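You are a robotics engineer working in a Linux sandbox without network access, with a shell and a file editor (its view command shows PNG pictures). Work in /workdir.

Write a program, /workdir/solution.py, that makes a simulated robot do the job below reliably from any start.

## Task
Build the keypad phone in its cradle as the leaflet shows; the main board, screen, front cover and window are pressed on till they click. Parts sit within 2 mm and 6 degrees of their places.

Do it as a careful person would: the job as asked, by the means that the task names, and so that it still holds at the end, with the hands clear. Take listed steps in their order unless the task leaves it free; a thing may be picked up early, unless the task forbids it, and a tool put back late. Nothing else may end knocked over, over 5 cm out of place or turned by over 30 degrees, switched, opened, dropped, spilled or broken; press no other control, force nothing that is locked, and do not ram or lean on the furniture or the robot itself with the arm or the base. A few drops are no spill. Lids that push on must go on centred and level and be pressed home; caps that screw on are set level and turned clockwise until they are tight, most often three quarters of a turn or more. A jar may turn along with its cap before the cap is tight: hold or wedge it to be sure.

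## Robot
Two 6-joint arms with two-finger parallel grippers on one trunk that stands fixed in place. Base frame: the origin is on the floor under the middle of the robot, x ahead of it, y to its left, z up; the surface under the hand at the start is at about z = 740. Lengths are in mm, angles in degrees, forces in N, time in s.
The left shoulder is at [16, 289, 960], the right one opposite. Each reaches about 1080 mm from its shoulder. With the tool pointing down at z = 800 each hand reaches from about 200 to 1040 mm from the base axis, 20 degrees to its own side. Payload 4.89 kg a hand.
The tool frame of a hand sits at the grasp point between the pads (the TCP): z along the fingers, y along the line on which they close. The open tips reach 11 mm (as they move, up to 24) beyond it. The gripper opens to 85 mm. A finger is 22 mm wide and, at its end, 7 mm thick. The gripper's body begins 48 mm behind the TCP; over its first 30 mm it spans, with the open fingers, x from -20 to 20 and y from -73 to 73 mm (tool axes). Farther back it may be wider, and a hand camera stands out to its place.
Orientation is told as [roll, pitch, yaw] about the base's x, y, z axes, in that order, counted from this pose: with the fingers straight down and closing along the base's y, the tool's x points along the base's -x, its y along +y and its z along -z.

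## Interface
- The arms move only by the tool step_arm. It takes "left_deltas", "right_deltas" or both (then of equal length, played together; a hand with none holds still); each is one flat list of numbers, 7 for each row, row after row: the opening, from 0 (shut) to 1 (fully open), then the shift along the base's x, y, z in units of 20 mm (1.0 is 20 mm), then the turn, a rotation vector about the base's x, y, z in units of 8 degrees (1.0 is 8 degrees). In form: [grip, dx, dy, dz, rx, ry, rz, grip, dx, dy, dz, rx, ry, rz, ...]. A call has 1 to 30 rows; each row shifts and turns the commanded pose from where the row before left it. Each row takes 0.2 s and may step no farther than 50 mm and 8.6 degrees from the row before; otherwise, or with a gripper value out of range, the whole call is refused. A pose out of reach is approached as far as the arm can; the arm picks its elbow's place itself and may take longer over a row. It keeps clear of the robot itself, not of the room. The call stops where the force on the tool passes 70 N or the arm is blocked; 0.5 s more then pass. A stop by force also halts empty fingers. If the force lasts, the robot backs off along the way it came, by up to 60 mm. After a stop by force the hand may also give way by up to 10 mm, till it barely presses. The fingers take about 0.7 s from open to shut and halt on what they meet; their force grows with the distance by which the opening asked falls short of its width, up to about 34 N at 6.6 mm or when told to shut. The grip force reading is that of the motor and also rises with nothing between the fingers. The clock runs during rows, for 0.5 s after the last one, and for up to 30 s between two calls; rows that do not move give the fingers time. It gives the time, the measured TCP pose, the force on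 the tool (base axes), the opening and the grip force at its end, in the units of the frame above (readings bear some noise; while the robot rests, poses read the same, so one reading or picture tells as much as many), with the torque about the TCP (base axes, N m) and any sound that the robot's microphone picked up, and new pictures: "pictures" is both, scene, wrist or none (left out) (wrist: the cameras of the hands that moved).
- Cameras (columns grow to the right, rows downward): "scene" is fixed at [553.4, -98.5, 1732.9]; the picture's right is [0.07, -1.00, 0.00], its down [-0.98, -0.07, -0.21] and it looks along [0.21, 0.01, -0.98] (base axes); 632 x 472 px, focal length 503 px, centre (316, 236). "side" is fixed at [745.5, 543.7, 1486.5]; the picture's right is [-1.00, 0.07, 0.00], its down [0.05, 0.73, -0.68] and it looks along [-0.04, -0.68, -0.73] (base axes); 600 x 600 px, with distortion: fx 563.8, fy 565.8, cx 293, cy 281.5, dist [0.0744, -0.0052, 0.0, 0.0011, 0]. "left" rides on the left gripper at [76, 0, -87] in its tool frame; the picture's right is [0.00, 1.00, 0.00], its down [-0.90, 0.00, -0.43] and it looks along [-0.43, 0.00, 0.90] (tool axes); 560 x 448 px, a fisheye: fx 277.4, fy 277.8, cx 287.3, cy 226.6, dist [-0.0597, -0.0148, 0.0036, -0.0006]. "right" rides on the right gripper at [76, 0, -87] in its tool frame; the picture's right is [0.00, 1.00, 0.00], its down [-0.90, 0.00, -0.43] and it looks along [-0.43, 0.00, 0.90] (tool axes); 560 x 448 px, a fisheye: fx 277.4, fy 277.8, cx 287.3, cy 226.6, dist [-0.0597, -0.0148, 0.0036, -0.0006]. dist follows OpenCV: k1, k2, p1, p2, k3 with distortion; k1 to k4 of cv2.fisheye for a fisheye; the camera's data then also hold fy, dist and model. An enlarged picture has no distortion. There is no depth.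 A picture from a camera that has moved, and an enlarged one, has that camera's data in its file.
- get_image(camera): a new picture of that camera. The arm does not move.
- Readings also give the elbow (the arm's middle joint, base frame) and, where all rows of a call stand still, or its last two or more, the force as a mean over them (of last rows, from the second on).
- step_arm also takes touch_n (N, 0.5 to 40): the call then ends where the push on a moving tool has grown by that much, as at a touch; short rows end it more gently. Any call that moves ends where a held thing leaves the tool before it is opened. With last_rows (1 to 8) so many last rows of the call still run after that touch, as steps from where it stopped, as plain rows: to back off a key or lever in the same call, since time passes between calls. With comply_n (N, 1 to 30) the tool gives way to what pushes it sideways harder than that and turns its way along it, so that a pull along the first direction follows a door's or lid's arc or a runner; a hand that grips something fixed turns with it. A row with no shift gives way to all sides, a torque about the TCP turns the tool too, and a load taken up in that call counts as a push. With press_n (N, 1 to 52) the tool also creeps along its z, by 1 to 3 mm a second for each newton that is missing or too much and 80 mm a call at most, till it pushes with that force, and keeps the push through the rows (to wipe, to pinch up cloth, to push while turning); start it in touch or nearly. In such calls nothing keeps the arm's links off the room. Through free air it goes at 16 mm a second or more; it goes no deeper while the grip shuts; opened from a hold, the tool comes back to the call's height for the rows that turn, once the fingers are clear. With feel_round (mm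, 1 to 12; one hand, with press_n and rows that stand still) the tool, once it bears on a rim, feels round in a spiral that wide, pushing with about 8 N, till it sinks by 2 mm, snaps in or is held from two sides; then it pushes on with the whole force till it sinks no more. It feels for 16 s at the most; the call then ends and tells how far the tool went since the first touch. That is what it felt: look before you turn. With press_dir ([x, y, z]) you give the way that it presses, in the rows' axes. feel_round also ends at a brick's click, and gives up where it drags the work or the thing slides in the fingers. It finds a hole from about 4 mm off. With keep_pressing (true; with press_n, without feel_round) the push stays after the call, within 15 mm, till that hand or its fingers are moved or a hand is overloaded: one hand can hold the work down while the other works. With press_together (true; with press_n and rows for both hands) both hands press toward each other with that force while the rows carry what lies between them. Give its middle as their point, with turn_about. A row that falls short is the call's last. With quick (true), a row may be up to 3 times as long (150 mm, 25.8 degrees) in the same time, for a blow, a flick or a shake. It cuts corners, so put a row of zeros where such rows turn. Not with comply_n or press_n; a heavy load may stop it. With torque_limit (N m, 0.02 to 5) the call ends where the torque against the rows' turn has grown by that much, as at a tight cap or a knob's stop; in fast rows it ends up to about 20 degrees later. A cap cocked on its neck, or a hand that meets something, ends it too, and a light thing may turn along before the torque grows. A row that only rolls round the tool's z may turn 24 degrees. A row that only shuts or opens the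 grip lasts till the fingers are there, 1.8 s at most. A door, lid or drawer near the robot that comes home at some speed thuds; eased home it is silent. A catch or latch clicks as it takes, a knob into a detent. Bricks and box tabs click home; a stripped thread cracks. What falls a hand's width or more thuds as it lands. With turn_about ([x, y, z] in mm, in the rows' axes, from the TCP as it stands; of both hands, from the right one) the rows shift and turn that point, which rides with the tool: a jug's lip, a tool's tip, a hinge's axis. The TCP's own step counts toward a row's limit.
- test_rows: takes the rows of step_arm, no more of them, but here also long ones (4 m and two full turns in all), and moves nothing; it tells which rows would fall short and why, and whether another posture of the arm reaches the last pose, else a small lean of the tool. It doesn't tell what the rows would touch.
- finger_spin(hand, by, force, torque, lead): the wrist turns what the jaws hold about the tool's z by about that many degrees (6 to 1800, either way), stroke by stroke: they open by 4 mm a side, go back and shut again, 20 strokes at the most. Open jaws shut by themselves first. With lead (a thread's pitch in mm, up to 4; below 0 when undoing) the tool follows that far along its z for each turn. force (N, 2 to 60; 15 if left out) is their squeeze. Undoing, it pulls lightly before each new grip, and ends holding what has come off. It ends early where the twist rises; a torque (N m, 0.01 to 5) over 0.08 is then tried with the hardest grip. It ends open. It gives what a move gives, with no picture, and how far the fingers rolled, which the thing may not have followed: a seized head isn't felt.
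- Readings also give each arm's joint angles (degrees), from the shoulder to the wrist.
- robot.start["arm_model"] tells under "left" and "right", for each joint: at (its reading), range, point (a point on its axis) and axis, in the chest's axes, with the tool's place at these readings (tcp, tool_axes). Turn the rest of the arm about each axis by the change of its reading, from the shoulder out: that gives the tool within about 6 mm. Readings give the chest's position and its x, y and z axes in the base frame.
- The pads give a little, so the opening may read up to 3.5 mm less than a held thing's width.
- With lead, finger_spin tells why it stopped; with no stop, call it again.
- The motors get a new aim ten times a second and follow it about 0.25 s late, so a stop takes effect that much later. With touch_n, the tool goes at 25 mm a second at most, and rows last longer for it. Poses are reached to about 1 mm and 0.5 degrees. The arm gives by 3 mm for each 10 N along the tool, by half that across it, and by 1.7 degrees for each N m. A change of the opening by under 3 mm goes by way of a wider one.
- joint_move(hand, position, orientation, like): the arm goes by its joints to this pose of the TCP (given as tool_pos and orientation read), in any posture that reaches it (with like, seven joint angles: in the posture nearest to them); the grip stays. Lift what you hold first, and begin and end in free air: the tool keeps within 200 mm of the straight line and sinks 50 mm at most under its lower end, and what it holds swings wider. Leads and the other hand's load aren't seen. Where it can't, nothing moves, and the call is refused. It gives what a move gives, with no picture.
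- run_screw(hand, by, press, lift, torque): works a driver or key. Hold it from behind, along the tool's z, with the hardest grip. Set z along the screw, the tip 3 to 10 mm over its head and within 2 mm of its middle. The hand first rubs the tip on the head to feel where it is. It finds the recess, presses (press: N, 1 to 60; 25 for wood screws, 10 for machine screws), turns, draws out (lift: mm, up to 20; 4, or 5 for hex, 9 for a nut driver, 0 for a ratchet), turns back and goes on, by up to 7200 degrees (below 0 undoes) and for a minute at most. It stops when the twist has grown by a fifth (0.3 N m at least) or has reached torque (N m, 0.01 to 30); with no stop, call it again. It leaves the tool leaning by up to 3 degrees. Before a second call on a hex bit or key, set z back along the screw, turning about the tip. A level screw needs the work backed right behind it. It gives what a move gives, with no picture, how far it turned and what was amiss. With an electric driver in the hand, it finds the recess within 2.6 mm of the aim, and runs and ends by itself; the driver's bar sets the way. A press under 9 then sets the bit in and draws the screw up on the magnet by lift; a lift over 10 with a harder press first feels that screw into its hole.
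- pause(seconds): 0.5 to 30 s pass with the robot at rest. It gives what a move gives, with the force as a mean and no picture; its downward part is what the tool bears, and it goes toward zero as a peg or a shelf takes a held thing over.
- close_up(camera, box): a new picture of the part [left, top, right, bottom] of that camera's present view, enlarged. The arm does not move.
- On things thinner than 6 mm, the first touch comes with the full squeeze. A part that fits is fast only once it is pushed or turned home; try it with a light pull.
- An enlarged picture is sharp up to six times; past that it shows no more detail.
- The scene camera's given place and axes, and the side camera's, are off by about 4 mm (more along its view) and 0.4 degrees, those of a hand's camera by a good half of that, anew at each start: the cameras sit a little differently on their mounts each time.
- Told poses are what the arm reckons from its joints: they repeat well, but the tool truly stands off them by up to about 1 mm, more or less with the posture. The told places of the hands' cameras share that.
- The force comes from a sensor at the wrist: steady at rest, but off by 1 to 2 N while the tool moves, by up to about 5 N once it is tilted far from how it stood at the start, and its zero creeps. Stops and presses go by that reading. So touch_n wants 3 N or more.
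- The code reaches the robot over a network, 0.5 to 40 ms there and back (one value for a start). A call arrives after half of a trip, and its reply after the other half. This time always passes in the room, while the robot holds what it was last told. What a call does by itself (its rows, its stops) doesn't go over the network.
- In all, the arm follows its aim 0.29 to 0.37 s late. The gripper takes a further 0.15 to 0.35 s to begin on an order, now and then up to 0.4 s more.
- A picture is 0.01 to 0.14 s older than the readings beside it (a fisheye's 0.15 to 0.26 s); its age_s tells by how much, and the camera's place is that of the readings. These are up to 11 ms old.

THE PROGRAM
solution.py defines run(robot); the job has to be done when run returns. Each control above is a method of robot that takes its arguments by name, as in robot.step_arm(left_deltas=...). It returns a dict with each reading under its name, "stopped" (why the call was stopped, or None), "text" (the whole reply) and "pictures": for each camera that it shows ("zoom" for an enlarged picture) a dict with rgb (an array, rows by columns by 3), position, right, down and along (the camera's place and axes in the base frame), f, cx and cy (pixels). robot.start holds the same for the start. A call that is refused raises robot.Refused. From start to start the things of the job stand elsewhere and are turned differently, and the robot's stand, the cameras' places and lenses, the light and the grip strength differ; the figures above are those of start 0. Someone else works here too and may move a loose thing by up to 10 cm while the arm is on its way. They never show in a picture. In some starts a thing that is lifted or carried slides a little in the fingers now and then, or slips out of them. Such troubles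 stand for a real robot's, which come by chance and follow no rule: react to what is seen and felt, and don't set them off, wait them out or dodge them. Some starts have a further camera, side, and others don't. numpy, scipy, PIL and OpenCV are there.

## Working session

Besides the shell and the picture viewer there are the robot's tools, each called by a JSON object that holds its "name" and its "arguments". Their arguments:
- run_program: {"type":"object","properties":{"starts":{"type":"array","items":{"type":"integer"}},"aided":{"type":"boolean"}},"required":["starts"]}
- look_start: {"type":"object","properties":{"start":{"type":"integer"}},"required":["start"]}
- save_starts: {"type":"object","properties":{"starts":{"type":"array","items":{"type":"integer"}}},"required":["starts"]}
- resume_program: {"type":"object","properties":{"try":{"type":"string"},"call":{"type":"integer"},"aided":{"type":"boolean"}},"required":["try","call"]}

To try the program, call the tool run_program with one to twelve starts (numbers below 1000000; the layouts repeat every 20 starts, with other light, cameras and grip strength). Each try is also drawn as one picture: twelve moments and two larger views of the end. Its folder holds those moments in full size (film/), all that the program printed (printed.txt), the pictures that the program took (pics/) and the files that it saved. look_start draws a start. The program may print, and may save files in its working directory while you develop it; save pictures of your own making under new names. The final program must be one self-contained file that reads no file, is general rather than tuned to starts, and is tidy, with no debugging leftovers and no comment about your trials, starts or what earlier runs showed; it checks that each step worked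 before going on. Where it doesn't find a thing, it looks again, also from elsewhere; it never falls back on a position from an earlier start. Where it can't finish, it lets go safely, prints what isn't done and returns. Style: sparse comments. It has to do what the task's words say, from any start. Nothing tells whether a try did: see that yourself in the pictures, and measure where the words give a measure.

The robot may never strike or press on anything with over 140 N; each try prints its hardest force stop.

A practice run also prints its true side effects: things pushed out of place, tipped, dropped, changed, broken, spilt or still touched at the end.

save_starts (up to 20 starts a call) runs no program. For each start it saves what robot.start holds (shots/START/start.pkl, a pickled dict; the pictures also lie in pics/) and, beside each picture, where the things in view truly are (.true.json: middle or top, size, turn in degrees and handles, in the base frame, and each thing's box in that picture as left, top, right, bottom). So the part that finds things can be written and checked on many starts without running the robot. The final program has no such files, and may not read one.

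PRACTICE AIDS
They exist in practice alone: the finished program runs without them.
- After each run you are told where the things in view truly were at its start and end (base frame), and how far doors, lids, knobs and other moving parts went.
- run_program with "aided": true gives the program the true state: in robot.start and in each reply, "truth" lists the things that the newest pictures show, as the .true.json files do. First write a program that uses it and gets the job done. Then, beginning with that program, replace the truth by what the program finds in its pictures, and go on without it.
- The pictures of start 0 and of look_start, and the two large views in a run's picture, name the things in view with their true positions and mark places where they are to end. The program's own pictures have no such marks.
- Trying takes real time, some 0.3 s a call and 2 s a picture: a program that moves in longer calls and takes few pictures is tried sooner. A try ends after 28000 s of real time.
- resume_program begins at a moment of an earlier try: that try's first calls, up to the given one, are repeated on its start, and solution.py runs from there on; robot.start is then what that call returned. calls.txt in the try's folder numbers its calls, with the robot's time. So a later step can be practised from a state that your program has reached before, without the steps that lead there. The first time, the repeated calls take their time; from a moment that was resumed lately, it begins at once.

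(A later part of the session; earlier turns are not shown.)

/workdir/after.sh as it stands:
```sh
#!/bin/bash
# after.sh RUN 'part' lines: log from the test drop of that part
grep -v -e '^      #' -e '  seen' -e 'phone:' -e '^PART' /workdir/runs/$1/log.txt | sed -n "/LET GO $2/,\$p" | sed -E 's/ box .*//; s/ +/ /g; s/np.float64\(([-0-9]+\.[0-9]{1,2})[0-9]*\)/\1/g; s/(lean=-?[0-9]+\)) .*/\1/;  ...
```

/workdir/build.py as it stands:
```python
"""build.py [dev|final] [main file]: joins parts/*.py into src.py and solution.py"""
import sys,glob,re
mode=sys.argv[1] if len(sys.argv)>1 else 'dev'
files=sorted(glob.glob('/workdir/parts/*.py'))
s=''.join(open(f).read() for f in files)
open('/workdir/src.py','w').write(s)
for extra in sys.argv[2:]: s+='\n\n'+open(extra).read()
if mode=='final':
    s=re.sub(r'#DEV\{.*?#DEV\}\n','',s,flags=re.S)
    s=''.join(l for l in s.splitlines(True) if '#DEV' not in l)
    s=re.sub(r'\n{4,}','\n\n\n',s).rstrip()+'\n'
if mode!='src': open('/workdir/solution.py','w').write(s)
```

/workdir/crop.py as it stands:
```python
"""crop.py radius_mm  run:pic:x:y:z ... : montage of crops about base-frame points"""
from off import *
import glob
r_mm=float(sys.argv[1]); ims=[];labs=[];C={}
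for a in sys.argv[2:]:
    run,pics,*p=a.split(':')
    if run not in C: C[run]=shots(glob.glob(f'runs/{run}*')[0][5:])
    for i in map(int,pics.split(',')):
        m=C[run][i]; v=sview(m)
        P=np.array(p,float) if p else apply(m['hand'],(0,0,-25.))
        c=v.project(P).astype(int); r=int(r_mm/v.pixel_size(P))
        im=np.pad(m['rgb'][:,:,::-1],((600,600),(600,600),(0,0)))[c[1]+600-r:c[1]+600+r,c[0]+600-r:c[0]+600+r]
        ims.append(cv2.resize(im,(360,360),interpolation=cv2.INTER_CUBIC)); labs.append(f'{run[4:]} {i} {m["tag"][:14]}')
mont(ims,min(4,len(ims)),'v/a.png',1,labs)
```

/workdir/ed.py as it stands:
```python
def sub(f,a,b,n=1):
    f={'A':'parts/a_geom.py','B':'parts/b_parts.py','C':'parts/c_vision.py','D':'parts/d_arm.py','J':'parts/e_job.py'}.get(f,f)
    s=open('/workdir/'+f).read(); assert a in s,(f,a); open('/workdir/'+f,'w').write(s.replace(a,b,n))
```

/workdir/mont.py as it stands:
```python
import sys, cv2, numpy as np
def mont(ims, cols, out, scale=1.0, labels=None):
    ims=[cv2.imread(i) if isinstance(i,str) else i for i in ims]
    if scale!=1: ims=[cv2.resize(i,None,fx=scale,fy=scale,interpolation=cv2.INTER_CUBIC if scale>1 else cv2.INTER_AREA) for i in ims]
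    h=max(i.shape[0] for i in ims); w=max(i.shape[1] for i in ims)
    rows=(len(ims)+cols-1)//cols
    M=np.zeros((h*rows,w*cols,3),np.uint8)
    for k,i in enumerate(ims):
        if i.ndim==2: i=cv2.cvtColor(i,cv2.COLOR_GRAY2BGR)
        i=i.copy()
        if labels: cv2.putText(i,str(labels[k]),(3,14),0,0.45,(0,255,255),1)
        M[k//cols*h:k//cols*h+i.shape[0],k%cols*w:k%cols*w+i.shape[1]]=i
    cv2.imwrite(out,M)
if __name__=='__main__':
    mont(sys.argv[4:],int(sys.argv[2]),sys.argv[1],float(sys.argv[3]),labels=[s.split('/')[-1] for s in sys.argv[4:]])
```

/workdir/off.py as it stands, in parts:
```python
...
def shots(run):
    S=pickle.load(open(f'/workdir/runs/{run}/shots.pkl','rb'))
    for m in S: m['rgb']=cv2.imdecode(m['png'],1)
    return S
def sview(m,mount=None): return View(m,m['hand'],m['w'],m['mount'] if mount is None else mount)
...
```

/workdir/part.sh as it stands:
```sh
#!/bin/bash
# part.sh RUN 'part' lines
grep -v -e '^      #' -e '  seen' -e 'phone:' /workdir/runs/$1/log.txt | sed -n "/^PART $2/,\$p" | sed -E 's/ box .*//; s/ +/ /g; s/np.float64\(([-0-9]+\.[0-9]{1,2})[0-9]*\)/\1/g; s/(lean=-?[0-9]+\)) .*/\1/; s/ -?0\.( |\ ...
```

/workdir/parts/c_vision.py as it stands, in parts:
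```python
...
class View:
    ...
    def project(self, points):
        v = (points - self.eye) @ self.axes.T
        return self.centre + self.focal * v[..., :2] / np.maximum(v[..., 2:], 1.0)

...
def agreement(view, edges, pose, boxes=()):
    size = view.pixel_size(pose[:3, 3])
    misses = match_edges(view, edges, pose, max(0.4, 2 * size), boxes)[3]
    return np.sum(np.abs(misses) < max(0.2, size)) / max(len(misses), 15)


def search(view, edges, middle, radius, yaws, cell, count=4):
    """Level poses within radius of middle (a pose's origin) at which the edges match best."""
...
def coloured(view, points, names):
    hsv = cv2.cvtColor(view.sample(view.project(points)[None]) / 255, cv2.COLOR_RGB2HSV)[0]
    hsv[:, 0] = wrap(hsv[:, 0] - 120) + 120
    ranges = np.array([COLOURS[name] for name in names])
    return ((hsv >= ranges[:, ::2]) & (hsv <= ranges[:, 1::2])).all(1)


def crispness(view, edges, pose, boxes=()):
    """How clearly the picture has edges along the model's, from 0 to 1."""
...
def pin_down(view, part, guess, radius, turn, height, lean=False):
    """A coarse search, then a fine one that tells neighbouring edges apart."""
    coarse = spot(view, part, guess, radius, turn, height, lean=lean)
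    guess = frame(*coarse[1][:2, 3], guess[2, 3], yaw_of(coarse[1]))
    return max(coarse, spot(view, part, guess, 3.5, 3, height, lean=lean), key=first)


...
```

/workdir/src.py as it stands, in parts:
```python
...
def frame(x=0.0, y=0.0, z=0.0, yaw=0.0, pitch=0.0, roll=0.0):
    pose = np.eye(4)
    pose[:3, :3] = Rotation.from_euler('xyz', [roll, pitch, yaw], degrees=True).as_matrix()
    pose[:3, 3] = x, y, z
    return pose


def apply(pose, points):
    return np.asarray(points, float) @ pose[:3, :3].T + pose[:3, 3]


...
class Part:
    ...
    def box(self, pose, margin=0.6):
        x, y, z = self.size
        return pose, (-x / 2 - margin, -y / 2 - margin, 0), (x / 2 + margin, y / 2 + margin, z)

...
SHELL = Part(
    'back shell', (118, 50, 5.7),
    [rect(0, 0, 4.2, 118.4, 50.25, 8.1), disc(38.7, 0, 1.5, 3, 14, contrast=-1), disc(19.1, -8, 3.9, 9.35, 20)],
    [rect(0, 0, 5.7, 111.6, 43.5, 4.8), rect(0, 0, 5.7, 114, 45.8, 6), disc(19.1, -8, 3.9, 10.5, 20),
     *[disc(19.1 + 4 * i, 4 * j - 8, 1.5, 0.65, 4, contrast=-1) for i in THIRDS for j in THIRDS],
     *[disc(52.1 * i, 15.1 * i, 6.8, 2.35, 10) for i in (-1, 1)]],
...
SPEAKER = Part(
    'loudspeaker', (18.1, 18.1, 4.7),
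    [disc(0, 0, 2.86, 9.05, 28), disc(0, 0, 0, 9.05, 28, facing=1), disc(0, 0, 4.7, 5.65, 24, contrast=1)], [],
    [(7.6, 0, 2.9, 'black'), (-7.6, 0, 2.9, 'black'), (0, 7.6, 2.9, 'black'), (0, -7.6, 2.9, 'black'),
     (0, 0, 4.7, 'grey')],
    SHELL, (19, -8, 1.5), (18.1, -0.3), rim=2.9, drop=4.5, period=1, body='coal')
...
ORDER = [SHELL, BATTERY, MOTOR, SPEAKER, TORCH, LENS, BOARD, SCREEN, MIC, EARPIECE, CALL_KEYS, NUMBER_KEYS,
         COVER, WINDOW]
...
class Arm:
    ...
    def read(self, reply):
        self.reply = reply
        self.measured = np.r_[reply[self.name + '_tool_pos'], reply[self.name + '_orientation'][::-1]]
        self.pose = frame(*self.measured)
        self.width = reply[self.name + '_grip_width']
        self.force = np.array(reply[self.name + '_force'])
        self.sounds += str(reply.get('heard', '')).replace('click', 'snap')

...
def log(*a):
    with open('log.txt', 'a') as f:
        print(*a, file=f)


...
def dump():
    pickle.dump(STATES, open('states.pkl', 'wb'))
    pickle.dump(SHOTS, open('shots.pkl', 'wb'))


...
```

```bash
cd /workdir; cat > t2.py <<'E'
from off import *
import re,glob
ims=[]
for d in sorted(glob.glob('runs/041*')):
    run=d[5:]; L=open(d+'/log.txt').read()
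    m=re.search(r'\[picture (\d+) locate loudspeaker[^\n]*\n  locate loudspeaker ([\d.]+) \[([^\]]*)\]([^\n]*)',L)
    i=int(m[1]); p=np.array(m[3].split(),float); v=sview(shots(run)[i]); g=frame(*p[:2],751.5,p[3])
    out=[]
    for f in (SPEAKER,SPEAKER.tumbled[0]):
        s,q=pin_down(v,f,g,8,180,4.0); pts=apply(q,[c[:3] for c in f.colours])
        out.append(f'{s:.2f} z={q[2,3]:.1f} mark {crispness(v,f.mark,q):.2f} col {coloured(v,pts,[c[3] for c in f.colours]).astype(int)}')
    print(run,m[2],p[2],m[4][-18:],'|',*out)
    c=v.project(g[:3,3]).astype(int); ims.append(cv2.resize(shots(run)[i]['rgb'][c[1]-110:c[1]+110,c[0]-110:c[0]+110,::-1],(300,300)))
mont(ims,4,'v/a.png',1,['']*8)
E
python3 build.py src; python3 t2.py
```

```text
041_start39 0.82 749.55  (18.1, 18.1, 4.7) | 0.55 z=751.4 mark 0.41 col [1 1 1 1 0] 0.82 z=749.6 mark 0.94 col [1 1 1 0 1 1 1 1 1]
041_start40 0.61 751.53  (18.1, 18.1, 4.7) | 0.60 z=750.2 mark 0.61 col [1 1 1 1 0] 0.81 z=748.4 mark 0.92 col [1 1 1 0 1 1 1 1 1]
041_start43 0.66 748.5  (18.1, 18.1, 4.7) | 0.55 z=750.6 mark 0.38 col [1 1 1 1 0] 0.81 z=748.8 mark 0.85 col [1 1 1 0 1 1 1 1 1]
041_start45 0.82 748.87  (18.1, 18.1, 4.7) | 0.56 z=750.7 mark 0.42 col [1 1 1 1 0] 0.82 z=748.9 mark 0.91 col [1 1 1 0 1 1 1 1 1]
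041_start46 0.97 748.99  (18.1, 18.1, 4.7) | 0.57 z=750.9 mark 0.50 col [1 1 1 1 0] 0.97 z=749.1 mark 0.91 col [1 1 1 1 1 1 1 1 1]
041_start47 0.81 748.81  (18.1, 18.1, 4.7) | 0.60 z=750.8 mark 0.61 col [1 1 1 1 0] 0.82 z=748.9 mark 0.94 col [1 1 1 1 1 0 1 1 1]
041_start48 0.81 749.83  (18.1, 18.1, 4.7) | 0.56 z=751.8 mark 0.50 col [1 1 1 1 0] 0.82 z=749.9 mark 0.91 col [1 1 1 0 1 1 1 1 1]
041_start49 0.97 749.53  (18.1, 18.1, 4.7) | 0.59 z=751.4 mark 0.55 col [1 1 1 1 0] 0.97 z=749.6 mark 0.91 col [1 1 1 1 1 1 1 1 1]
```

View /workdir/v/a.png

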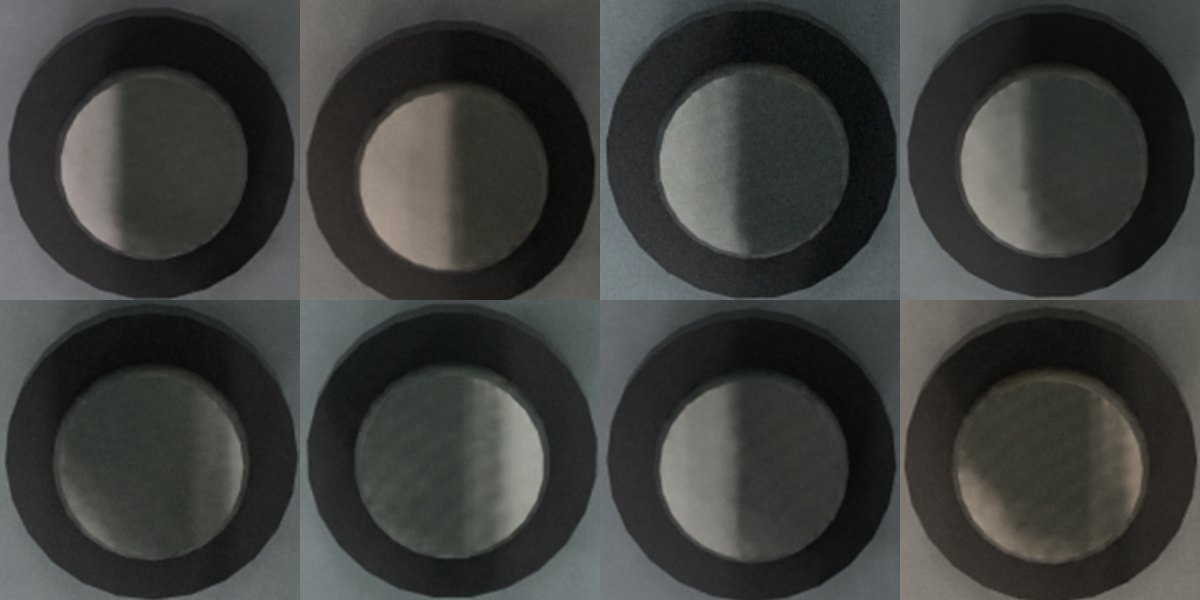

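```bash
cd /workdir; cat > t3.py <<'E'
from off import *
import re,glob
from multiprocessing import Pool
P={p.name:p for p in ORDER if p.small}
SPEAKER.colours[-1]=(0,0,4.7,'dull')
def work(d):
    run=d[5:]; L=open(d+'/log.txt').read(); S=shots(run); out=[]; seen=set()
    for m in re.finditer(r'\[picture (\d+) locate ([a-z ]+) box[^\n]*\n  locate [a-z ]+ ([\d.]+) \[([^\]]*)\]([^\n]*)',L):
        if m[2] not in P or float(m[3])<0.45: continue
        part=P[m[2]]; i=int(m[1]); p=np.array(m[4].split(),float); v=sview(S[i]); g=frame(*p[:4])
        first_=m[2] not in seen; seen.add(m[2])
        s,q=pin_down(v,part,g,8,180,4.0)
        t=max((pin_down(v,f,g,8,180,4.0)[0],k) for k,f in enumerate(part.tumbled))
        out.append((m[2],run,i,first_ and run[:3]!='040',s,crispness(v,part.mark,q),agreement(v,part.mark,q),t[0],t[1],'(' in m[5]))
    return out
if __name__=='__main__':
    R=sum(Pool(8).map(work,sorted(glob.glob('runs/04[01]*')+glob.glob('runs/03[89]*'))),[])
    pickle.dump(R,open('/tmp/R.pkl','wb'))
    for n in P:
        A=np.array([r[4:8] for r in R if r[0]==n and r[3]]); print(n,'first look: min',A.min(0),'median',np.median(A,0),'max tumbled',A[:,3].max().round(2))
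        B=[r for r in R if r[0]==n and not r[3] and r[9] and not r[1].startswith('041')]
        if B: A=np.array([r[4:8] for r in B]); print('    read as tumbled',len(B),'max',A.max(0),'median',np.median(A,0),'min tumbled',A[:,3].min().round(2))
E
nproc; time python3 t3.py
```

```text
2
vibration motor first look: min [0.97 0.94 1.   0.02] median [0.98 0.98 1.   0.13] max tumbled 0.15
    read as tumbled 4 max [0.35 0.28 0.5  0.98] median [0.34 0.01 0.02 0.93] min tumbled 0.7
loudspeaker first look: min [0.74 0.32 0.46 0.26] median [0.82 0.54 0.62 0.81] max tumbled 0.98
    read as tumbled 10 max [ 0.49 -0.01  0.08  0.83] median [ 0.47 -0.05  0.    0.8 ] min tumbled 0.7
torch lamp first look: min [0.88 0.94 0.53 0.46] median [0.98 0.98 0.8  0.53] max tumbled 0.53
    read as tumbled 6 max [0.38 0.19 0.2  0.87] median [0.29 0.16 0.17 0.84] min tumbled 0.79
camera first look: min [0.75 0.81 0.71 0.07] median [0.84 0.91 1.   0.12] max tumbled 0.21
    read as tumbled 18 max [0.   0.11 0.29 0.92] median [ 0.   -0.03  0.04  0.89] min tumbled 0.85
microphone first look: min [0.99 0.99 0.8  0.48] median [0.99 0.99 0.8  0.55] max tumbled 0.64
earpiece first look: min [0.95 0.97 1.   0.13] median [0.98 0.99 1.   0.38] max tumbled 0.86
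    read as tumbled 1 max [ 0.11 -0.01  0.    0.13] median [ 0.11 -0.01  0.    0.13] min tumbled 0.13
real	0m32.326s
user	1m0.309s
sys	0m3.280s
```

```bash
cd /workdir; for p in 'vibration motor' loudspeaker 'torch lamp' camera microphone earpiece; do echo -n "$p: "; grep -h "INSPECT $p" runs/0{38,41}*/log.txt | sed "s/  INSPECT $p //" | awk '{print $2}' | sort -n | head -4 | tr '\n' ' '; echo; done; cat > e1.py <<'E'
from ed import sub
sub('B',"(0, 0, 4.7, 'grey')],\n    SHELL, (19, -8","(0, 0, 4.7, 'dull')],\n    SHELL, (19, -8")
sub('C','''def recognise(view''','''def marked(view, part, pose):
    """Whether the mark on its top shows; the loudspeaker's mirrors the dark hand."""
    return crispness(view, part.mark, pose) > (0.18 if part.round else 0.45)


def recognise(view''')
sub('C','score > 0.6 and crispness(view, part.mark, pose) > 0.55:','score > 0.6 and marked(view, part, pose):')
sub('J','if part.tumbled and crispness(view, part.mark, pose) < 0.4 and','if part.tumbled and not marked(view, part, pose) and')
E
python3 e1.py; for s in 39 40 49; do grep -A14 -e 'TROUBLE stopped' -e 'TROUBLE the number' runs/041_start$s/log.txt | grep -v -e '^      #' -e picture -e phone: | sed -E 's/ +/ /g; s/np.float64\(([-0-9]+\.[0-9]{1,2})[0-9]*\)/\1/g; s/(lean=-?[0-9]+\)) .*/\1/' | cut -c1-130; done; ./part.sh 041_start49 'number keypad' 30
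```

```text
vibration motor: 0.9 0.9 0.9 0.91 
loudspeaker: 0.93 0.93 0.94 0.95 
torch lamp: 0.97 0.97 0.97 0.97 
camera: 0.7 0.74 0.75 0.76 
microphone: 0.96 0.96 0.96 0.97 
earpiece: 0.87 0.92 0.94 0.96 
TROUBLE stopped in row 11 (left hand): the held thing left the tool
 changes [array([798.48, 129.12, 762.02])]
 seek earpiece 0.83 [783.83 231.34 749.01 -98.92 0. 0. ] 4
PART earpiece
 locate earpiece 0.82 [786.55 231.78 742.62 -98.94 0. -0. ] moved [-0.86 2.62 -6.39 -0.02] 
TROUBLE stopped in row 13 (right hand): the held thing left the tool
 changes [array([790.36, -89.49, 754.02])]
TROUBLE the number keypad is not in its seat
PART number keypad
 locate number keypad 0.83 [740.24 42.09 762.39 -90.13 -0. -0. ] moved [-1.9 0.79 2.26 0.43] 
 felt 0 0.58 pose [740.23 41.95 762.97 -90.18 -0. -0. ] 0.82
 grip Grip(turn=0, shift=0, width=39.9, tips=-0.4, lean=0)
PART number keypad <104>
 locate number keypad 0.98 [ 730.44 -168.51 751.74 -91.47 0 -0. ] moved [-2.05 -0.68 4.21 0.08] 
 felt 0 -0.67 pose [ 730.45 -168.36 751.07 -91.48 0 0. ] 1.0
 grip Grip(turn=0, shift=0, width=39.9, tips=-0.4, lean=0) <105>
 open fingers 0.92 [ 0.38 0.65 -22.14 179.99 0.1 0.1 ]  <106>
 in hand 0.6 [ 1.05 0.01 0.03 0.45 -1.01 -1.47] w 40.0 7.4 <107> <108>
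 in hand 0.98 [-0.27 -0.05 0.03 0.25 -1.87 -2.82] w 40.0 7.5
 DOWN number keypad False [ 0.49 -0.09 2.79 0.25 0.76 1.63] F [0.6 1. 0.9] <109>
 INSPECT number keypad 0.91 0.83 [ 1.24 -0.44 -0.19]
 COAX number keypad [ 1.24 -0.44 1.29 -0.19 -0.02 -0.01] excess 2.15 <110>
 INSPECT number keypad 0.92 0.96 [ 1.11 -0.25 -0.33]
 TAP number keypad 1.85 False
 COAX number keypad [ 1.11 -0.25 1.53 -0.33 -0.01 -0.01] excess 2.15 <111>
 INSPECT number keypad 0.79 0.85 [ 0.84 -0.12 -0.25]
 TAP number keypad 2.05 False
 COAX number keypad [ 0.84 -0.12 0.01 -0.25 0.01 0 ] excess 2.05 <112>
 INSPECT number keypad 0.83 0.9 [ 0.9 -0.38 -0.6 ]
 TAP number keypad 2.15 False
TROUBLE the number keypad is not in its seat
PART number keypad <113>
 locate number keypad 0.83 [740.24 42.09 762.39 -90.13 0 -0. ] moved [-1.9 0.79 2.26 0.43] 
 felt 0 0.58 pose [740.23 41.95 762.97 -90.18 0 -0. ] 0.82
 grip Grip(turn=0, shift=0, width=39.9, tips=-0.4, lean=0) <114>
 open fingers 0.75 [ -0.46 -0.11 -21.93 -179.74 -0.1 -0.1 ]  <115>
 in hand 0.88 [-0.7 0.12 -0.06 0.03 2.88 0.02] w 40.0 7.9 <116> <117>
 in hand 0.89 [ 0.18 0.09 -0.03 0.02 3.11 0.15] w 40.0 7.7
 DOWN number keypad False [-0.33 -0.45 3.04 0.2 -0.32 -0.35] F [ 1. -0.8 1.1] <118>
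 INSPECT number keypad 0.7 0.98 [ 0.15 -0.46 0.76]
 TAP number keypad 0.55 False
PART front cover <119>
```

```bash
cd /workdir; python3 build.py dev x_drop.py; python3 -m pyflakes solution.py 2>&1 | head
```

```text
python3.13: No module named pyflakes
```

{"name": "run_program", "arguments": {"starts": [2,5,10,12,14], "aided": true}}

```text
start 2: the program ran to its end; ended at 1833 s after 935 calls; force stops 0; side effects: none; picture: runs/042_start2/film.png
truly, at the start (base frame, mm): back shell middle [542.0, -49.0, 745.0], turned -49.0 degrees; slim battery middle [677.0, 163.0, 754.0], turned -109.0 degrees; round loudspeaker middle [633.0, 219.0, 754.0], turned -109.0 degrees; vibration motor middle [621.0, 183.0, 754.0], turned -109.0 degrees; square camera middle [607.0, 145.0, 754.0], turned -109.0 degrees; torch lamp middle [586.0, 235.0, 754.0], turned -109.0 degrees; earpiece middle [573.0, 200.0, 753.0], turned -109.0 degrees; microphone middle [560.0, 162.0, 753.0], turned -109.0 degrees; number keypad middle [617.0, -205.0, 754.0], turned -88.0 degrees; call keypad middle [694.0, -281.0, 754.0], turned -88.0 degrees; main board middle [514.0, 220.0, 752.0], turned -109.0 degrees; small screen middle [692.0, -211.0, 753.0], turned -88.0 degrees; front cover middle [506.0, -259.0, 749.0], turned -150.0 degrees; screen window middle [618.0, -273.0, 752.0], turned -88.0 degrees; torch plate middle [680.0, 373.0, 753.0], turned -90.0 degrees; charge display middle [605.0, 385.0, 754.0], turned -90.0 degrees
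truly, at the end (base frame, mm): back shell middle [640.0, -40.0, 757.0], turned -90.0 degrees; slim battery middle [640.0, -17.0, 756.0], turned -90.0 degrees; round loudspeaker middle [632.0, -58.0, 756.0], turned -107.0 degrees; vibration motor middle [653.0, -58.0, 756.0], turned -90.0 degrees; square camera middle [640.0, -78.0, 756.0], turned -92.0 degrees; torch lamp middle [640.0, -90.0, 756.0], turned -90.0 degrees; earpiece middle [640.0, -92.0, 762.0], turned -90.0 degrees; microphone middle [636.0, 13.0, 762.0], turned 91.0 degrees; number keypad middle [641.0, -8.0, 764.0], turned -90.0 degrees; call keypad middle [641.0, -32.0, 764.0], turned -90.0 degrees; main board middle [640.0, -40.0, 761.0], turned -90.0 degrees; small screen middle [640.0, -64.0, 762.0], turned -90.0 degrees; front cover middle [640.0, -40.0, 762.0], turned -90.0 degrees; screen window middle [640.0, -65.0, 767.0], turned -91.0 degrees; button cap middle [538.0, 415.0, 756.0], turned -90.0 degrees; charging board middle [605.0, 447.0, 758.0], turned -90.0 degrees
Trouble: test drop.
Trouble: the fingers missed the back shell.
Trouble: the fingers missed the back shell.
Trouble: test drop.
Trouble: test drop.
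Trouble: test drop.
Trouble: test drop.
Trouble: the fingers missed the torch lamp.
Trouble: the fingers missed the torch lamp.
Trouble: the torch lamp is not between the fingers.
Trouble: the fingers missed the torch lamp.
Trouble: the fingers missed the torch lamp.
Trouble: test drop.
Trouble: test drop.
Trouble: test drop.
Trouble: test drop.
Trouble: test drop.
Trouble: test drop.
Trouble: test drop.
Trouble: test drop.
Trouble: test drop.
The phone is built.

start 5: the program ran to its end; ended at 3913 s after 1925 calls; force stops 0; side effects: none; picture: runs/042_start5/film.png
truly, at the start (base frame, mm): back shell middle [528.0, -116.0, 745.0], turned -150.0 degrees; slim battery middle [732.0, 214.0, 754.0], turned -81.0 degrees; round loudspeaker middle [667.0, 243.0, 754.0], turned -81.0 degrees; vibration motor middle [673.0, 205.0, 754.0], turned -81.0 degrees; square camera middle [679.0, 166.0, 754.0], turned -81.0 degrees; torch lamp middle [618.0, 235.0, 754.0], turned -81.0 degrees; earpiece middle [624.0, 198.0, 753.0], turned -81.0 degrees; microphone middle [629.0, 158.0, 753.0], turned -81.0 degrees; number keypad middle [681.0, -250.0, 754.0], turned -91.0 degrees; call keypad middle [754.0, -330.0, 754.0], turned -91.0 degrees; main board middle [561.0, 189.0, 752.0], turned -81.0 degrees; small screen middle [756.0, -260.0, 753.0], turned -91.0 degrees; front cover middle [598.0, -284.0, 749.0], turned -91.0 degrees; screen window middle [679.0, -318.0, 752.0], turned -91.0 degrees; small parts board middle [645.0, 201.0, 745.0], turned -81.0 degrees; fascia parts board middle [670.0, -286.0, 745.0], turned -91.0 degrees
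truly, at the end (base frame, mm): back shell middle [690.0, -40.0, 757.0], turned -90.0 degrees; slim battery middle [690.0, -18.0, 756.0], turned -90.0 degrees; round loudspeaker middle [682.0, -58.0, 756.0], turned -70.0 degrees; vibration motor middle [704.0, -58.0, 756.0], turned -90.0 degrees; square camera middle [691.0, -78.0, 756.0], turned -90.0 degrees; torch lamp middle [690.0, -90.0, 756.0], turned -90.0 degrees; earpiece middle [536.0, -78.0, 742.0], turned 86.0 degrees; microphone middle [686.0, 13.0, 762.0], turned -90.0 degrees; number keypad middle [688.0, -116.0, 756.0], turned -90.0 degrees; call keypad middle [690.0, -32.0, 764.0], turned -90.0 degrees; main board middle [690.0, -40.0, 761.0], turned -90.0 degrees; small screen middle [690.0, -64.0, 762.0], turned -90.0 degrees; front cover middle [690.0, -40.0, 762.0], turned -90.0 degrees; screen window middle [690.0, -65.0, 767.0], turned -89.0 degrees; button cap middle [588.0, 415.0, 756.0], turned -90.0 degrees; power bank lid middle [570.0, 640.0, 747.0], turned -90.0 degrees
Trouble: test drop.
Trouble: test drop.
Trouble: test drop.
Trouble: test drop.
Trouble: test drop.
Trouble: the torch lamp was not where it had been.
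Trouble: test drop.
Trouble: test drop.
Trouble: test drop.
Trouble: test drop.
Trouble: test drop.
Trouble: the fingers met something by the earpiece.
Trouble: the fingers met something by the earpiece.
Trouble: the fingers met something by the earpiece.
Trouble: the fingers met something by the earpiece.
Trouble: the fingers met something by the earpiece.
Trouble: the fingers missed the earpiece.
Trouble: the fingers met something by the earpiece.
Trouble: the fingers met something by the earpiece.
Trouble: the fingers missed the earpiece.
FAILED earpiece
Trouble: test drop.
Trouble: test drop.
Trouble: the number keypad is not to be seen.
Trouble: the number keypad is not to be seen.
Trouble: the number keypad is not to be seen.
Trouble: the number keypad is not to be seen.
Trouble: the number keypad is not to be seen.
Trouble: the number keypad is not to be seen.
Trouble: the number keypad is not to be seen.
Trouble: the number keypad is not to be seen.
Trouble: the number keypad is not to be seen.
FAILED number keypad
Trouble: test drop.
Trouble: test drop.
Trouble: the window was not where it had been.
Trouble: the window was not where it had been.
Trouble: the window is not to be seen.
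Trouble: the window was not where it had been.
The phone is built.

start 10: the program ran to its end; ended at 3051 s after 1583 calls; force stops 1, the hardest at 70 N; side effects: none; picture: runs/042_start10/film.png
truly, at the start (base frame, mm): back shell middle [561.0, 116.0, 745.0], turned -43.0 degrees; slim battery middle [789.0, 326.0, 754.0], turned -85.0 degrees; round loudspeaker middle [726.0, 359.0, 754.0], turned -85.0 degrees; vibration motor middle [729.0, 321.0, 754.0], turned -85.0 degrees; square camera middle [732.0, 281.0, 754.0], turned -85.0 degrees; torch lamp middle [676.0, 355.0, 754.0], turned -85.0 degrees; earpiece middle [679.0, 317.0, 753.0], turned -85.0 degrees; microphone middle [682.0, 277.0, 753.0], turned -85.0 degrees; number keypad middle [689.0, -31.0, 754.0], turned -95.0 degrees; call keypad middle [758.0, -115.0, 754.0], turned -95.0 degrees; main board middle [616.0, 312.0, 752.0], turned -85.0 degrees; small screen middle [763.0, -45.0, 753.0], turned -95.0 degrees; front cover middle [575.0, -60.0, 749.0], turned 77.0 degrees; screen window middle [684.0, -99.0, 752.0], turned -95.0 degrees; fascia parts board middle [676.0, -66.0, 745.0], turned -95.0 degrees; small parts board middle [701.0, 319.0, 745.0], turned -85.0 degrees
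truly, at the end (base frame, mm): back shell middle [690.0, 110.0, 757.0], turned -90.0 degrees; slim battery middle [690.0, 131.0, 756.0], turned -90.0 degrees; round loudspeaker middle [682.0, 91.0, 756.0], turned -85.0 degrees; vibration motor middle [703.0, 90.0, 756.0], turned -90.0 degrees; square camera middle [690.0, 71.0, 756.0], turned -90.0 degrees; torch lamp middle [702.0, 75.0, 757.0], turned -132.0 degrees; earpiece middle [693.0, 238.0, 742.0], turned 44.0 degrees; microphone middle [685.0, 191.0, 742.0], turned -90.0 degrees; number keypad middle [690.0, 142.0, 764.0], turned 90.0 degrees; call keypad middle [690.0, 117.0, 764.0], turned -91.0 degrees; main board middle [690.0, 110.0, 761.0], turned -90.0 degrees; small screen middle [690.0, 86.0, 763.0], turned -90.0 degrees; front cover middle [690.0, 110.0, 763.0], turned -90.0 degrees; screen window middle [684.0, -99.0, 752.0], turned -95.0 degrees; button cap middle [588.0, 565.0, 756.0], turned -90.0 degrees; charge display middle [655.0, 535.0, 754.0], turned -90.0 degrees
Trouble: test drop.
Trouble: test drop.
Trouble: the fingers missed the battery.
Trouble: test drop.
Trouble: the fingers met something by the vibration motor.
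Trouble: test drop.
Trouble: test drop.
Trouble: the left arm fell short.
Trouble: the left arm fell short.
Trouble: the left arm fell short.
Trouble: the left arm fell short.
Trouble: the left arm fell short.
Trouble: the left arm fell short.
Trouble: the left arm fell short.
Trouble: stopped in row 16 (left hand): the force on the tool passed its limit at 70 N (the readings are from after the stop).
Trouble: the left arm fell short.
FAILED torch lamp
Trouble: test drop.
Trouble: test drop.
Trouble: the fingers missed the main board.
Trouble: the fingers missed the main board.
Trouble: stopped in row 7 (right hand): the held thing left the tool.
Trouble: test drop.
Trouble: the microphone is not between the fingers.
Trouble: the microphone is not between the fingers.
Trouble: the microphone is not between the fingers.
Trouble: the microphone is not between the fingers.
Trouble: the fingers missed the microphone.
Trouble: the fingers missed the microphone.
Trouble: the microphone is not between the fingers.
Trouble: the microphone is not between the fingers.
Trouble: the microphone is not between the fingers.
FAILED microphone
Trouble: test drop.
Trouble: the fingers met something by the earpiece.
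Trouble: the fingers missed the earpiece.
Trouble: the fingers met something by the earpiece.
Trouble: the fingers met something by the earpiece.
Trouble: the fingers met something by the earpiece.
Trouble: the fingers missed the earpiece.
Trouble: the fingers met something by the earpiece.
Trouble: the fingers met something by the earpiece.
Trouble: the fingers met something by the earpiece.
FAILED earpiece
Trouble: test drop.
A catch has popped open and was not heard to take again.
Trouble: test drop.
Trouble: the number keypad is not in its seat.
Trouble: test drop.
Trouble: the front cover is not in its seat.
Trouble: the front cover is not in its seat.
Trouble: the front cover is not in its seat.
Trouble: the front cover is not in its seat.
Trouble: the front cover is not in its seat.
Trouble: the front cover is not in its seat.
Trouble: the front cover is not in its seat.
Trouble: the front cover is not in its seat.
Trouble: the front cover is not in its seat.
Stopped: it gave up.
Not built in: front cover, window.

start 12: the program ran to its end; ended at 1225 s after 645 calls; force stops 0; side effects: none; picture: runs/042_start12/film.png
truly, at the start (base frame, mm): back shell middle [885.0, 53.0, 745.0], turned -135.0 degrees; slim battery middle [780.0, 253.0, 754.0], turned -88.0 degrees; round loudspeaker middle [718.0, 288.0, 754.0], turned -88.0 degrees; vibration motor middle [720.0, 250.0, 754.0], turned -88.0 degrees; square camera middle [722.0, 210.0, 754.0], turned -88.0 degrees; torch lamp middle [668.0, 286.0, 754.0], turned -88.0 degrees; earpiece middle [670.0, 248.0, 753.0], turned -88.0 degrees; microphone middle [672.0, 208.0, 753.0], turned -88.0 degrees; number keypad middle [839.0, -106.0, 754.0], turned -83.0 degrees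; call keypad middle [922.0, -175.0, 754.0], turned -83.0 degrees; main board middle [607.0, 245.0, 752.0], turned -88.0 degrees; small screen middle [914.0, -105.0, 753.0], turned -83.0 degrees; front cover middle [761.0, -151.0, 749.0], turned -83.0 degrees; screen window middle [847.0, -173.0, 752.0], turned -83.0 degrees; small parts board middle [692.0, 249.0, 745.0], turned -88.0 degrees; button cap middle [688.0, 515.0, 756.0], turned -90.0 degrees
truly, at the end (base frame, mm): back shell middle [790.0, 59.0, 757.0], turned -90.0 degrees; slim battery middle [790.0, 81.0, 756.0], turned -90.0 degrees; round loudspeaker middle [782.0, 40.0, 756.0], turned -104.0 degrees; vibration motor middle [804.0, 41.0, 756.0], turned -90.0 degrees; square camera middle [790.0, 21.0, 756.0], turned -90.0 degrees; torch lamp middle [790.0, 9.0, 756.0], turned -91.0 degrees; earpiece middle [670.0, 248.0, 753.0], turned -88.0 degrees; microphone middle [672.0, 208.0, 753.0], turned -88.0 degrees; number keypad middle [839.0, -106.0, 754.0], turned -83.0 degrees; call keypad middle [922.0, -175.0, 754.0], turned -83.0 degrees; main board middle [738.0, 104.0, 749.0], turned -90.0 degrees; small screen middle [914.0, -105.0, 753.0], turned -83.0 degrees; front cover middle [761.0, -151.0, 749.0], turned -83.0 degrees; screen window middle [847.0, -173.0, 752.0], turned -83.0 degrees; button cap middle [688.0, 515.0, 756.0], turned -90.0 degrees; charge display middle [755.0, 485.0, 754.0], turned -90.0 degrees
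Trouble: test drop.
Trouble: the fingers missed the back shell.
Trouble: the fingers missed the back shell.
Trouble: the fingers missed the back shell.
Trouble: test drop.
Trouble: test drop.
Trouble: test drop.
Trouble: the fingers met something by the loudspeaker.
Trouble: the loudspeaker was not where it had been.
Trouble: test drop.
Trouble: test drop.
Trouble: test drop.
Trouble: the fingers missed the main board.
Trouble: the fingers missed the main board.
Trouble: the fingers missed the main board.
Trouble: the left arm fell short.
Trouble: the fingers missed the main board.
Trouble: the fingers missed the main board.
Trouble: the fingers missed the main board.
Trouble: the fingers missed the main board.
Trouble: the fingers missed the main board.
Stopped: it gave up.
Not built in: main board, screen, microphone, earpiece, call keypad, number keypad, front cover, window.

start 14: the program ran to its end; ended at 157 s after 68 calls; force stops 0; side effects: none; picture: runs/042_start14/film.png
truly, at the start (base frame, mm): back shell middle [620.0, 37.0, 745.0], turned 90.0 degrees; slim battery middle [783.0, 351.0, 754.0], turned -60.0 degrees; round loudspeaker middle [712.0, 355.0, 754.0], turned -60.0 degrees; vibration motor middle [731.0, 322.0, 754.0], turned -60.0 degrees; square camera middle [751.0, 287.0, 754.0], turned -60.0 degrees; torch lamp middle [669.0, 330.0, 754.0], turned -60.0 degrees; earpiece middle [688.0, 297.0, 753.0], turned -60.0 degrees; microphone middle [707.0, 262.0, 753.0], turned -60.0 degrees; number keypad middle [751.0, -126.0, 754.0], turned -96.0 degrees; call keypad middle [817.0, -212.0, 754.0], turned -96.0 degrees; main board middle [633.0, 266.0, 752.0], turned -60.0 degrees; small screen middle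 [825.0, -142.0, 753.0], turned -96.0 degrees; front cover middle [662.0, -172.0, 749.0], turned 60.0 degrees; screen window middle [744.0, -194.0, 752.0], turned -96.0 degrees; fascia parts board middle [737.0, -161.0, 745.0], turned -96.0 degrees; small parts board middle [707.0, 308.0, 745.0], turned -60.0 degrees
truly, at the end (base frame, mm): back shell middle [620.0, 37.0, 745.0], turned 90.0 degrees; slim battery middle [783.0, 351.0, 754.0], turned -60.0 degrees; round loudspeaker middle [712.0, 355.0, 754.0], turned -60.0 degrees; vibration motor middle [731.0, 322.0, 754.0], turned -60.0 degrees; square camera middle [751.0, 287.0, 754.0], turned -60.0 degrees; torch lamp middle [669.0, 330.0, 754.0], turned -60.0 degrees; earpiece middle [688.0, 297.0, 753.0], turned -60.0 degrees; microphone middle [707.0, 262.0, 753.0], turned -60.0 degrees; number keypad middle [751.0, -126.0, 754.0], turned -96.0 degrees; call keypad middle [817.0, -212.0, 754.0], turned -96.0 degrees; main board middle [633.0, 266.0, 752.0], turned -60.0 degrees; small screen middle [825.0, -142.0, 753.0], turned -96.0 degrees; front cover middle [662.0, -172.0, 749.0], turned 60.0 degrees; screen window middle [744.0, -194.0, 752.0], turned -96.0 degrees; button cap middle [638.0, 515.0, 756.0], turned -90.0 degrees; charge display middle [705.0, 485.0, 754.0], turned -90.0 degrees
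Stopped: row 1 steps farther than a row can; nothing moved.
Not built in: back shell, battery, vibration motor, loudspeaker, torch lamp, camera, main board, screen, microphone, earpiece, call keypad, number keypad, front cover, window.
```

```bash
cd /workdir; tail -9 runs/042_start14/log.txt | sed -E 's/ +/ /g' | cut -c1-170; echo; ./after.sh 042_start12 'main board' 22; grep -A60 'LET GO main' runs/042_start12/log.txt | grep -B3 'TROUBLE the f' | grep '#' | sed -E 's/ +/ /g' | cut -c1-150 | head -4; python3 crop.py 75 042_start12:$(grep -A40 'LET GO main' runs/042_start12/log.txt | grep -o 'picture [0-9]*' | awk '{print $2}' | head -4 | paste -sd,):738:104:749
```

```text
 open fingers 0.95 [ 0.33 -0.09 -22.28 179.84 -0. 0.1 ] 
 #60 l t=137.4 n=3 at [619.4 37.8 762.1 -89.4 0. 0.1] err [-0. -0.3 0.2 0.1 0. 0.1] F [-0.1 0.4 0. ] o=46.5 w=50.0 g=8.8 
 #61 l t=139.0 n=5 at [619.3 38.2 773.8 -89.4 0. 0.1] err [-0.1 0.1 -0.1 0.1 0. 0.1] F [-0.4 0.1 -0.5] o=46.5 w=50.0 g=9.0 
 #62 l t=140.4 n=4 at [619.3 38.2 794.8 -89.4 0. 0.1] err [-0.1 0.1 -0.5 0.1 0. 0.1] F [ 0.2 0.7 -0.4] o=46.5 w=50.0 g=8.8 
 #63 l t=147.1 n=30 at [619.7 38.2 765.5 -89.4 0. 0.1] err [-22.6 -4.2 -0.5 -34.1 0. 0.1] F [-0.2 0. -0.6] o=52.0 w=52.5 g=0.1 {'touch_n': 3.0} 
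 #64 l t=149.3 n=12 at [619.1 37.9 760.1 -89.4 0. 0. ] err [-23.2 -4.5 4.8 -34.1 0. -0. ] F [0.1 0.2 0.2] o=52.0 w=52.5 g=0.3 {'touch_n': 3.0} stopped in row 9 (left hand
 #65 l t=151.1 n=3 at [619.1 37.9 760.1 -89.4 0. 0. ] err [-23.2 -4.5 0. -34.1 0. -0. ] F [-0.4 0.3 -0.5] o=58.5 w=59.6 g=0.1 
 #66 l t=152.8 n=5 at [618.7 37.8 775.2 -89.4 0. 0.1] err [-23.6 -4.6 0.1 -34.1 0. 0.1] F [-0.2 0.6 -0.3] o=58.5 w=59.6 g=0.1 
 #67 l t=156.6 n=16 at [430.3 470.6 979.9 -0.2 0.1 -0.1] err [ 0.4 0.2 -0.1 -0.2 0.1 -0.1] F [-0.2 0.4 -1. ] o=85.0 w=85.1 g=0.0 

 LET GO main board 65 mm before the seat of 261
TROUBLE test drop <133>
 changes [([790.5, 60.1, 759.4])]
 seek main board 0.7 [736.6 103.6 745.6 -92.2 0.6 17.9] 2 <134>
 locate main board 0.8 [736.5 103.4 746.7 -92.5 -0.6 17.8] 
 felt 0 -0.3 pose [736.6 103.5 746.4 -92.5 -0.6 17.8] 0.94
 grip Grip(turn=0, shift=0, width=45, tips=0.4, lean=32) <135>
 open fingers 0.8 [ 11.8 1.1 -23.3 179.9 31.7 0 ] grounded
TROUBLE the fingers missed the main board <136>
 locate main board 0.8 [736.4 104.2 746.6 -92.5 -0.5 18.0] 
 felt 0 -0.2 pose [736.4 104.2 746.3 -92.5 -0.5 18.0] 0.94
 grip Grip(turn=0, shift=0, width=45, tips=0.3, lean=32) <137>
 open fingers 0.9 [ 11.6 0.5 -23.3 179.9 31.7 0.0] grounded
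TROUBLE the fingers missed the main board <138>
 locate main board 0.8 [736.9 104.1 746.7 -92.3 -0.5 18.1 ] 
 felt 0 -0.3 pose [736.9 104.2 746.4 -92.3 -0.5 18.1 ] 0.95
 grip Grip(turn=0, shift=0, width=45, tips=0.5, lean=0) <139>
 open fingers 0.8 [ 0.3 -0.2 -22.6 179.7 0.0 0.1 ] 
TROUBLE the fingers missed the main board <140>
 locate main board 0.8 [737.2 104.0 746.8 -92.2 -0.4 18.2] 
 felt 0 -0.1 pose [737.2 104.1 746.6 -92.2 -0.4 18.2] 0.94
 grip Grip(turn=0, shift=20, width=45, tips=-0.0, lean=0) <141>
 #509 l t=961.1 n=3 at [729.9 106.6 772. 76.6 30.8 -20.9] err [ 0.6 0.3 0.4 0.1 -0.1 0.1] F [ 1.4 -0.3 1.8] o=40.0 w=42.1 g=4.1 
 #510 l t=962.8 n=3 at [729.9 106.6 771.6 76.6 30.8 -20.9] err [ 0.6 0.3 0. 0.1 -0.1 0.1] F [ 1.2 -0.2 1.1] o=54.0 w=54.3 g=0.1 
 #520 l t=983.2 n=3 at [729.3 107.3 771.4 76.5 30.6 -21. ] err [ 0.4 0.3 0.1 0.1 -0.2 0.1] F [ 1. -0.2 1.2] o=40.0 w=42.9 g=5.6 
 #521 l t=984.8 n=3 at [729.3 107.3 771.4 76.5 30.6 -21. ] err [ 0.4 0.3 0.1 0.1 -0.2 0.1] F [ 0.8 -0.1 0.8] o=54.0 w=54.1 g=0.0 
```

View /workdir/v/a.png

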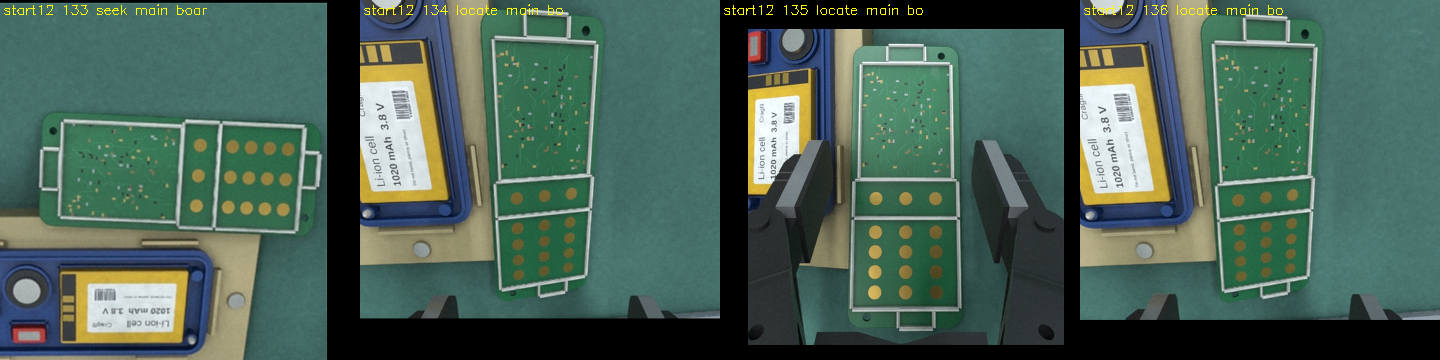

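```bash
cd /workdir; cat > pics.sh <<'E'
#!/bin/bash
# pics.sh RUN 'part' n [skip]: numbers of the first n pictures after its test drop
sed -n "/LET GO $2/,\$p" /workdir/runs/$1/log.txt | grep -o 'picture [0-9]*' | awk '{print $2}' | tail -n +$((${4:-0}+1)) | head -$3 | paste -sd,
E
chmod +x pics.sh; ./after.sh 042_start5 earpiece 16; ./after.sh 042_start10 torch 13; ./after.sh 042_start10 microphone 12; ./after.sh 042_start10 earpiece 10;
```

```text
 LET GO earpiece 192 mm before the seat of 298
TROUBLE test drop <146>
 changes [([711.7, -89.7, 761.6])] <147>
 seek earpiece 0.8 [ 647.7 91.0 743.7 -155.5 0 0. ] 3 <148>
 locate earpiece 0.8 [ 649.7 91.3 740.7 -154.7 0 -0. ] (5.6, 14.1, 2.75)
 felt 22 -0.1 pose [ 649.7 91.3 740.6 -154.6 0 -0. ] 0.96 <149>
 grip Grip(turn=90, shift=0, width=5.6, tips=-0.3, lean=0) <150>
 open fingers 0.8 [ 0.4 0.0 -23.8 -89.9 0 -0.3 ]  <151>
 locate earpiece 0.7 [ 540.0 -141.1 734.9 -96.7 13.8 5.1] (5.6, 14.1, 2.75)
 again 0.7 (5.6, 14.1, 2.75)
 felt 21 5.7 pose [ 540.2 -139.9 739.5 -98.0 14.8 2.0] 0.94
TROUBLE the fingers met something by the earpiece <152>
 locate earpiece 0.7 [ 540.0 -141.2 734.8 -96.5 13.9 5.3 ] (5.6, 14.1, 2.75)
 again 0.7 (5.6, 14.1, 2.75)
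 felt 21 6.2 pose [ 540.2 -139.9 739.5 -98.3 15.2 0.3] 0.96 <153>
 grip Grip(turn=0, shift=0, width=14.1, tips=1.1, lean=32) <154>
 LET GO torch lamp 22 mm before the seat of 296
TROUBLE test drop <81>
 changes [([698. , 76.1, 754.0])]
 seek torch lamp 0.9 [ 698.9 75.1 750.6 -172.2 0 0. ] 2 <82>
 locate torch lamp 0.8 [ 695.3 72.1 741.2 -173.0 0 -0. ] (6.1, 13, 4.7)
TROUBLE the left arm fell short <83>
 locate torch lamp 0.8 [ 696.3 72.8 741.8 -172.6 0 0. ] (6.1, 13, 4.7)
TROUBLE the left arm fell short <84>
 locate torch lamp 0.8 [ 696.3 72.5 741.9 -172.7 0 0. ] (6.1, 13, 4.7)
TROUBLE the left arm fell short <85>
 locate torch lamp 0.8 [ 696.6 73.0 740.2 -172.8 0 -0. ] (6.1, 13, 4.7)
TROUBLE the left arm fell short <86>
 locate torch lamp 0.8 [ 696.8 72.5 742.2 -173.0 0 0. ] (6.1, 13, 4.7)
 LET GO microphone 28 mm before the seat of 115
TROUBLE test drop <134>
 changes [([668.4 , 132.8, 761.0])] <135>
 seek microphone 0.9 [682.7 189.6 744.9 -90.7 0 -0. ] 3 <136>
 locate microphone 0.9 [684.4 190.2 742.3 -90.2 0 0. ] 
 again 0.8 
 felt 0 7.8 pose [683.5 189.2 746.5 -90.3 -20.7 0.3] 0.91
 grip Grip(turn=0, shift=0, width=12, tips=3.2, lean=32) <137> <138>
 open fingers 0.2 [ 12.2 -0.4 -27.6 -179.3 31.9 0.2] 
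TROUBLE the microphone is not between the fingers <139>
 locate microphone 0.9 [684.5 190.5 742.6 -89.8 0 0. ] 
 again 0.8 
 LET GO earpiece 170 mm before the seat of 260
TROUBLE test drop <168>
 changes [([661.9 , 61.0, 761.0])] <169>
 seek earpiece 0.8 [ 689.7 236.6 747.2 -135.7 0 -0. ] 3 <170>
 locate earpiece 0.9 [ 692.6 237.7 742.2 -135.4 0 -0. ] 
 felt 144 -0.1 pose [ 692.6 237.8 742.1 -135.5 0 -0. ] 0.99
 grip Grip(turn=90, shift=7.5, width=5.6, tips=-0.6, lean=0) <171>
TROUBLE the fingers met something by the earpiece <172>
 locate earpiece 0.8 [ 692.6 237.8 741.5 -135.5 0 -0. ] 
 felt 133 0.4 pose [ 692.6 237.7 741.9 -135.5 0 -0. ] 0.9
```

```bash
cd /workdir; python3 crop.py 22 042_start5:148:650:91:742 042_start5:151:540:-140:742 042_start10:82:700:75:757 042_start10:135,136,138:684:190:744 042_start10:169,170:692.6:237.8:744; sed -n '/LET GO torch/,$p' runs/042_start10/log.txt | grep -B2 -e 'TROUBLE the left' -e 'TROUBLE stopped' | grep '#' | sed -E 's/ +/ /g' | cut -c1-130 | sed -n '1,2p;15,16p'; sed -n '/LET GO earp/,$p' runs/042_start5/log.txt | grep -B2 'TROUBLE the fi' | grep '#' | sed -E 's/ +/ /g' | cut -c1-130 | head -4
```

```text
 #313 l t=590.7 n=15 at [696.1 71.9 786.6 7.1 -0.4 0. ] err [ 0.8 -0.3 5.7 0.2 -0.4 0. ] F [-1.9 -0.2 10.6] o=0.0 w=0.0 g=16.3 
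 #314 l t=591.9 n=3 at [696.2 71.9 786.6 7.2 -0.4 0. ] err [ 0.9 -0.3 5.7 0.3 -0.4 0. ] F [-1.4 -0.2 10.7] o=0.0 w=0.0 g=16.2 
 #348 l t=669.9 n=16 at [696.9 74.6 787.1 7.6 0.1 0.4] err [-0.4 1.1 7.1 0. 0.1 0.4] F [-1.1 -0.1 1.5] o=0.0 w=0.0 g=15.9 stopped 
 #352 l t=679.9 n=15 at [697.8 73. 786.7 7.9 -0.2 -0.1] err [ 0.3 0.3 5.8 0.4 -0.2 -0.1] F [-1.3 -0.7 10.7] o=0.0 w=0.0 g=15.8 {'s
 #604 r t=1203.8 n=3 at [ 537.2 -159.9 765.5 -92.1 72. 6.8] err [ 0.5 -0.5 2.2 0.2 -0.7 0.1] F [0.8 1.3 6.7] o=23.1 w=24.0 g=0.1 
 #605 r t=1204.8 n=6 at [ 537.3 -160.1 765.1 -92.9 71.8 6.1] err [ 0.5 -0.6 8.5 -0.7 -0.8 -0.6] F [-0.3 -0.5 2.7] o=23.1 w=24.0 g=
 #631 r t=1279.7 n=3 at [538.8 -97.3 767.4 -75.4 72.1 17.9] err [ 0.4 0.2 2.7 -1.3 -1.4 -1.4] F [ 0.6 -0.1 11.2] o=23.1 w=24.0 g=0
 #632 r t=1280.7 n=6 at [539.1 -97.6 767.6 -76.3 72.3 17.2] err [ 0.7 -0.2 9.7 -1.3 -0.2 -1.1] F [ 0. -2. 3.] o=23.1 w=24.0 g=0.1 
```

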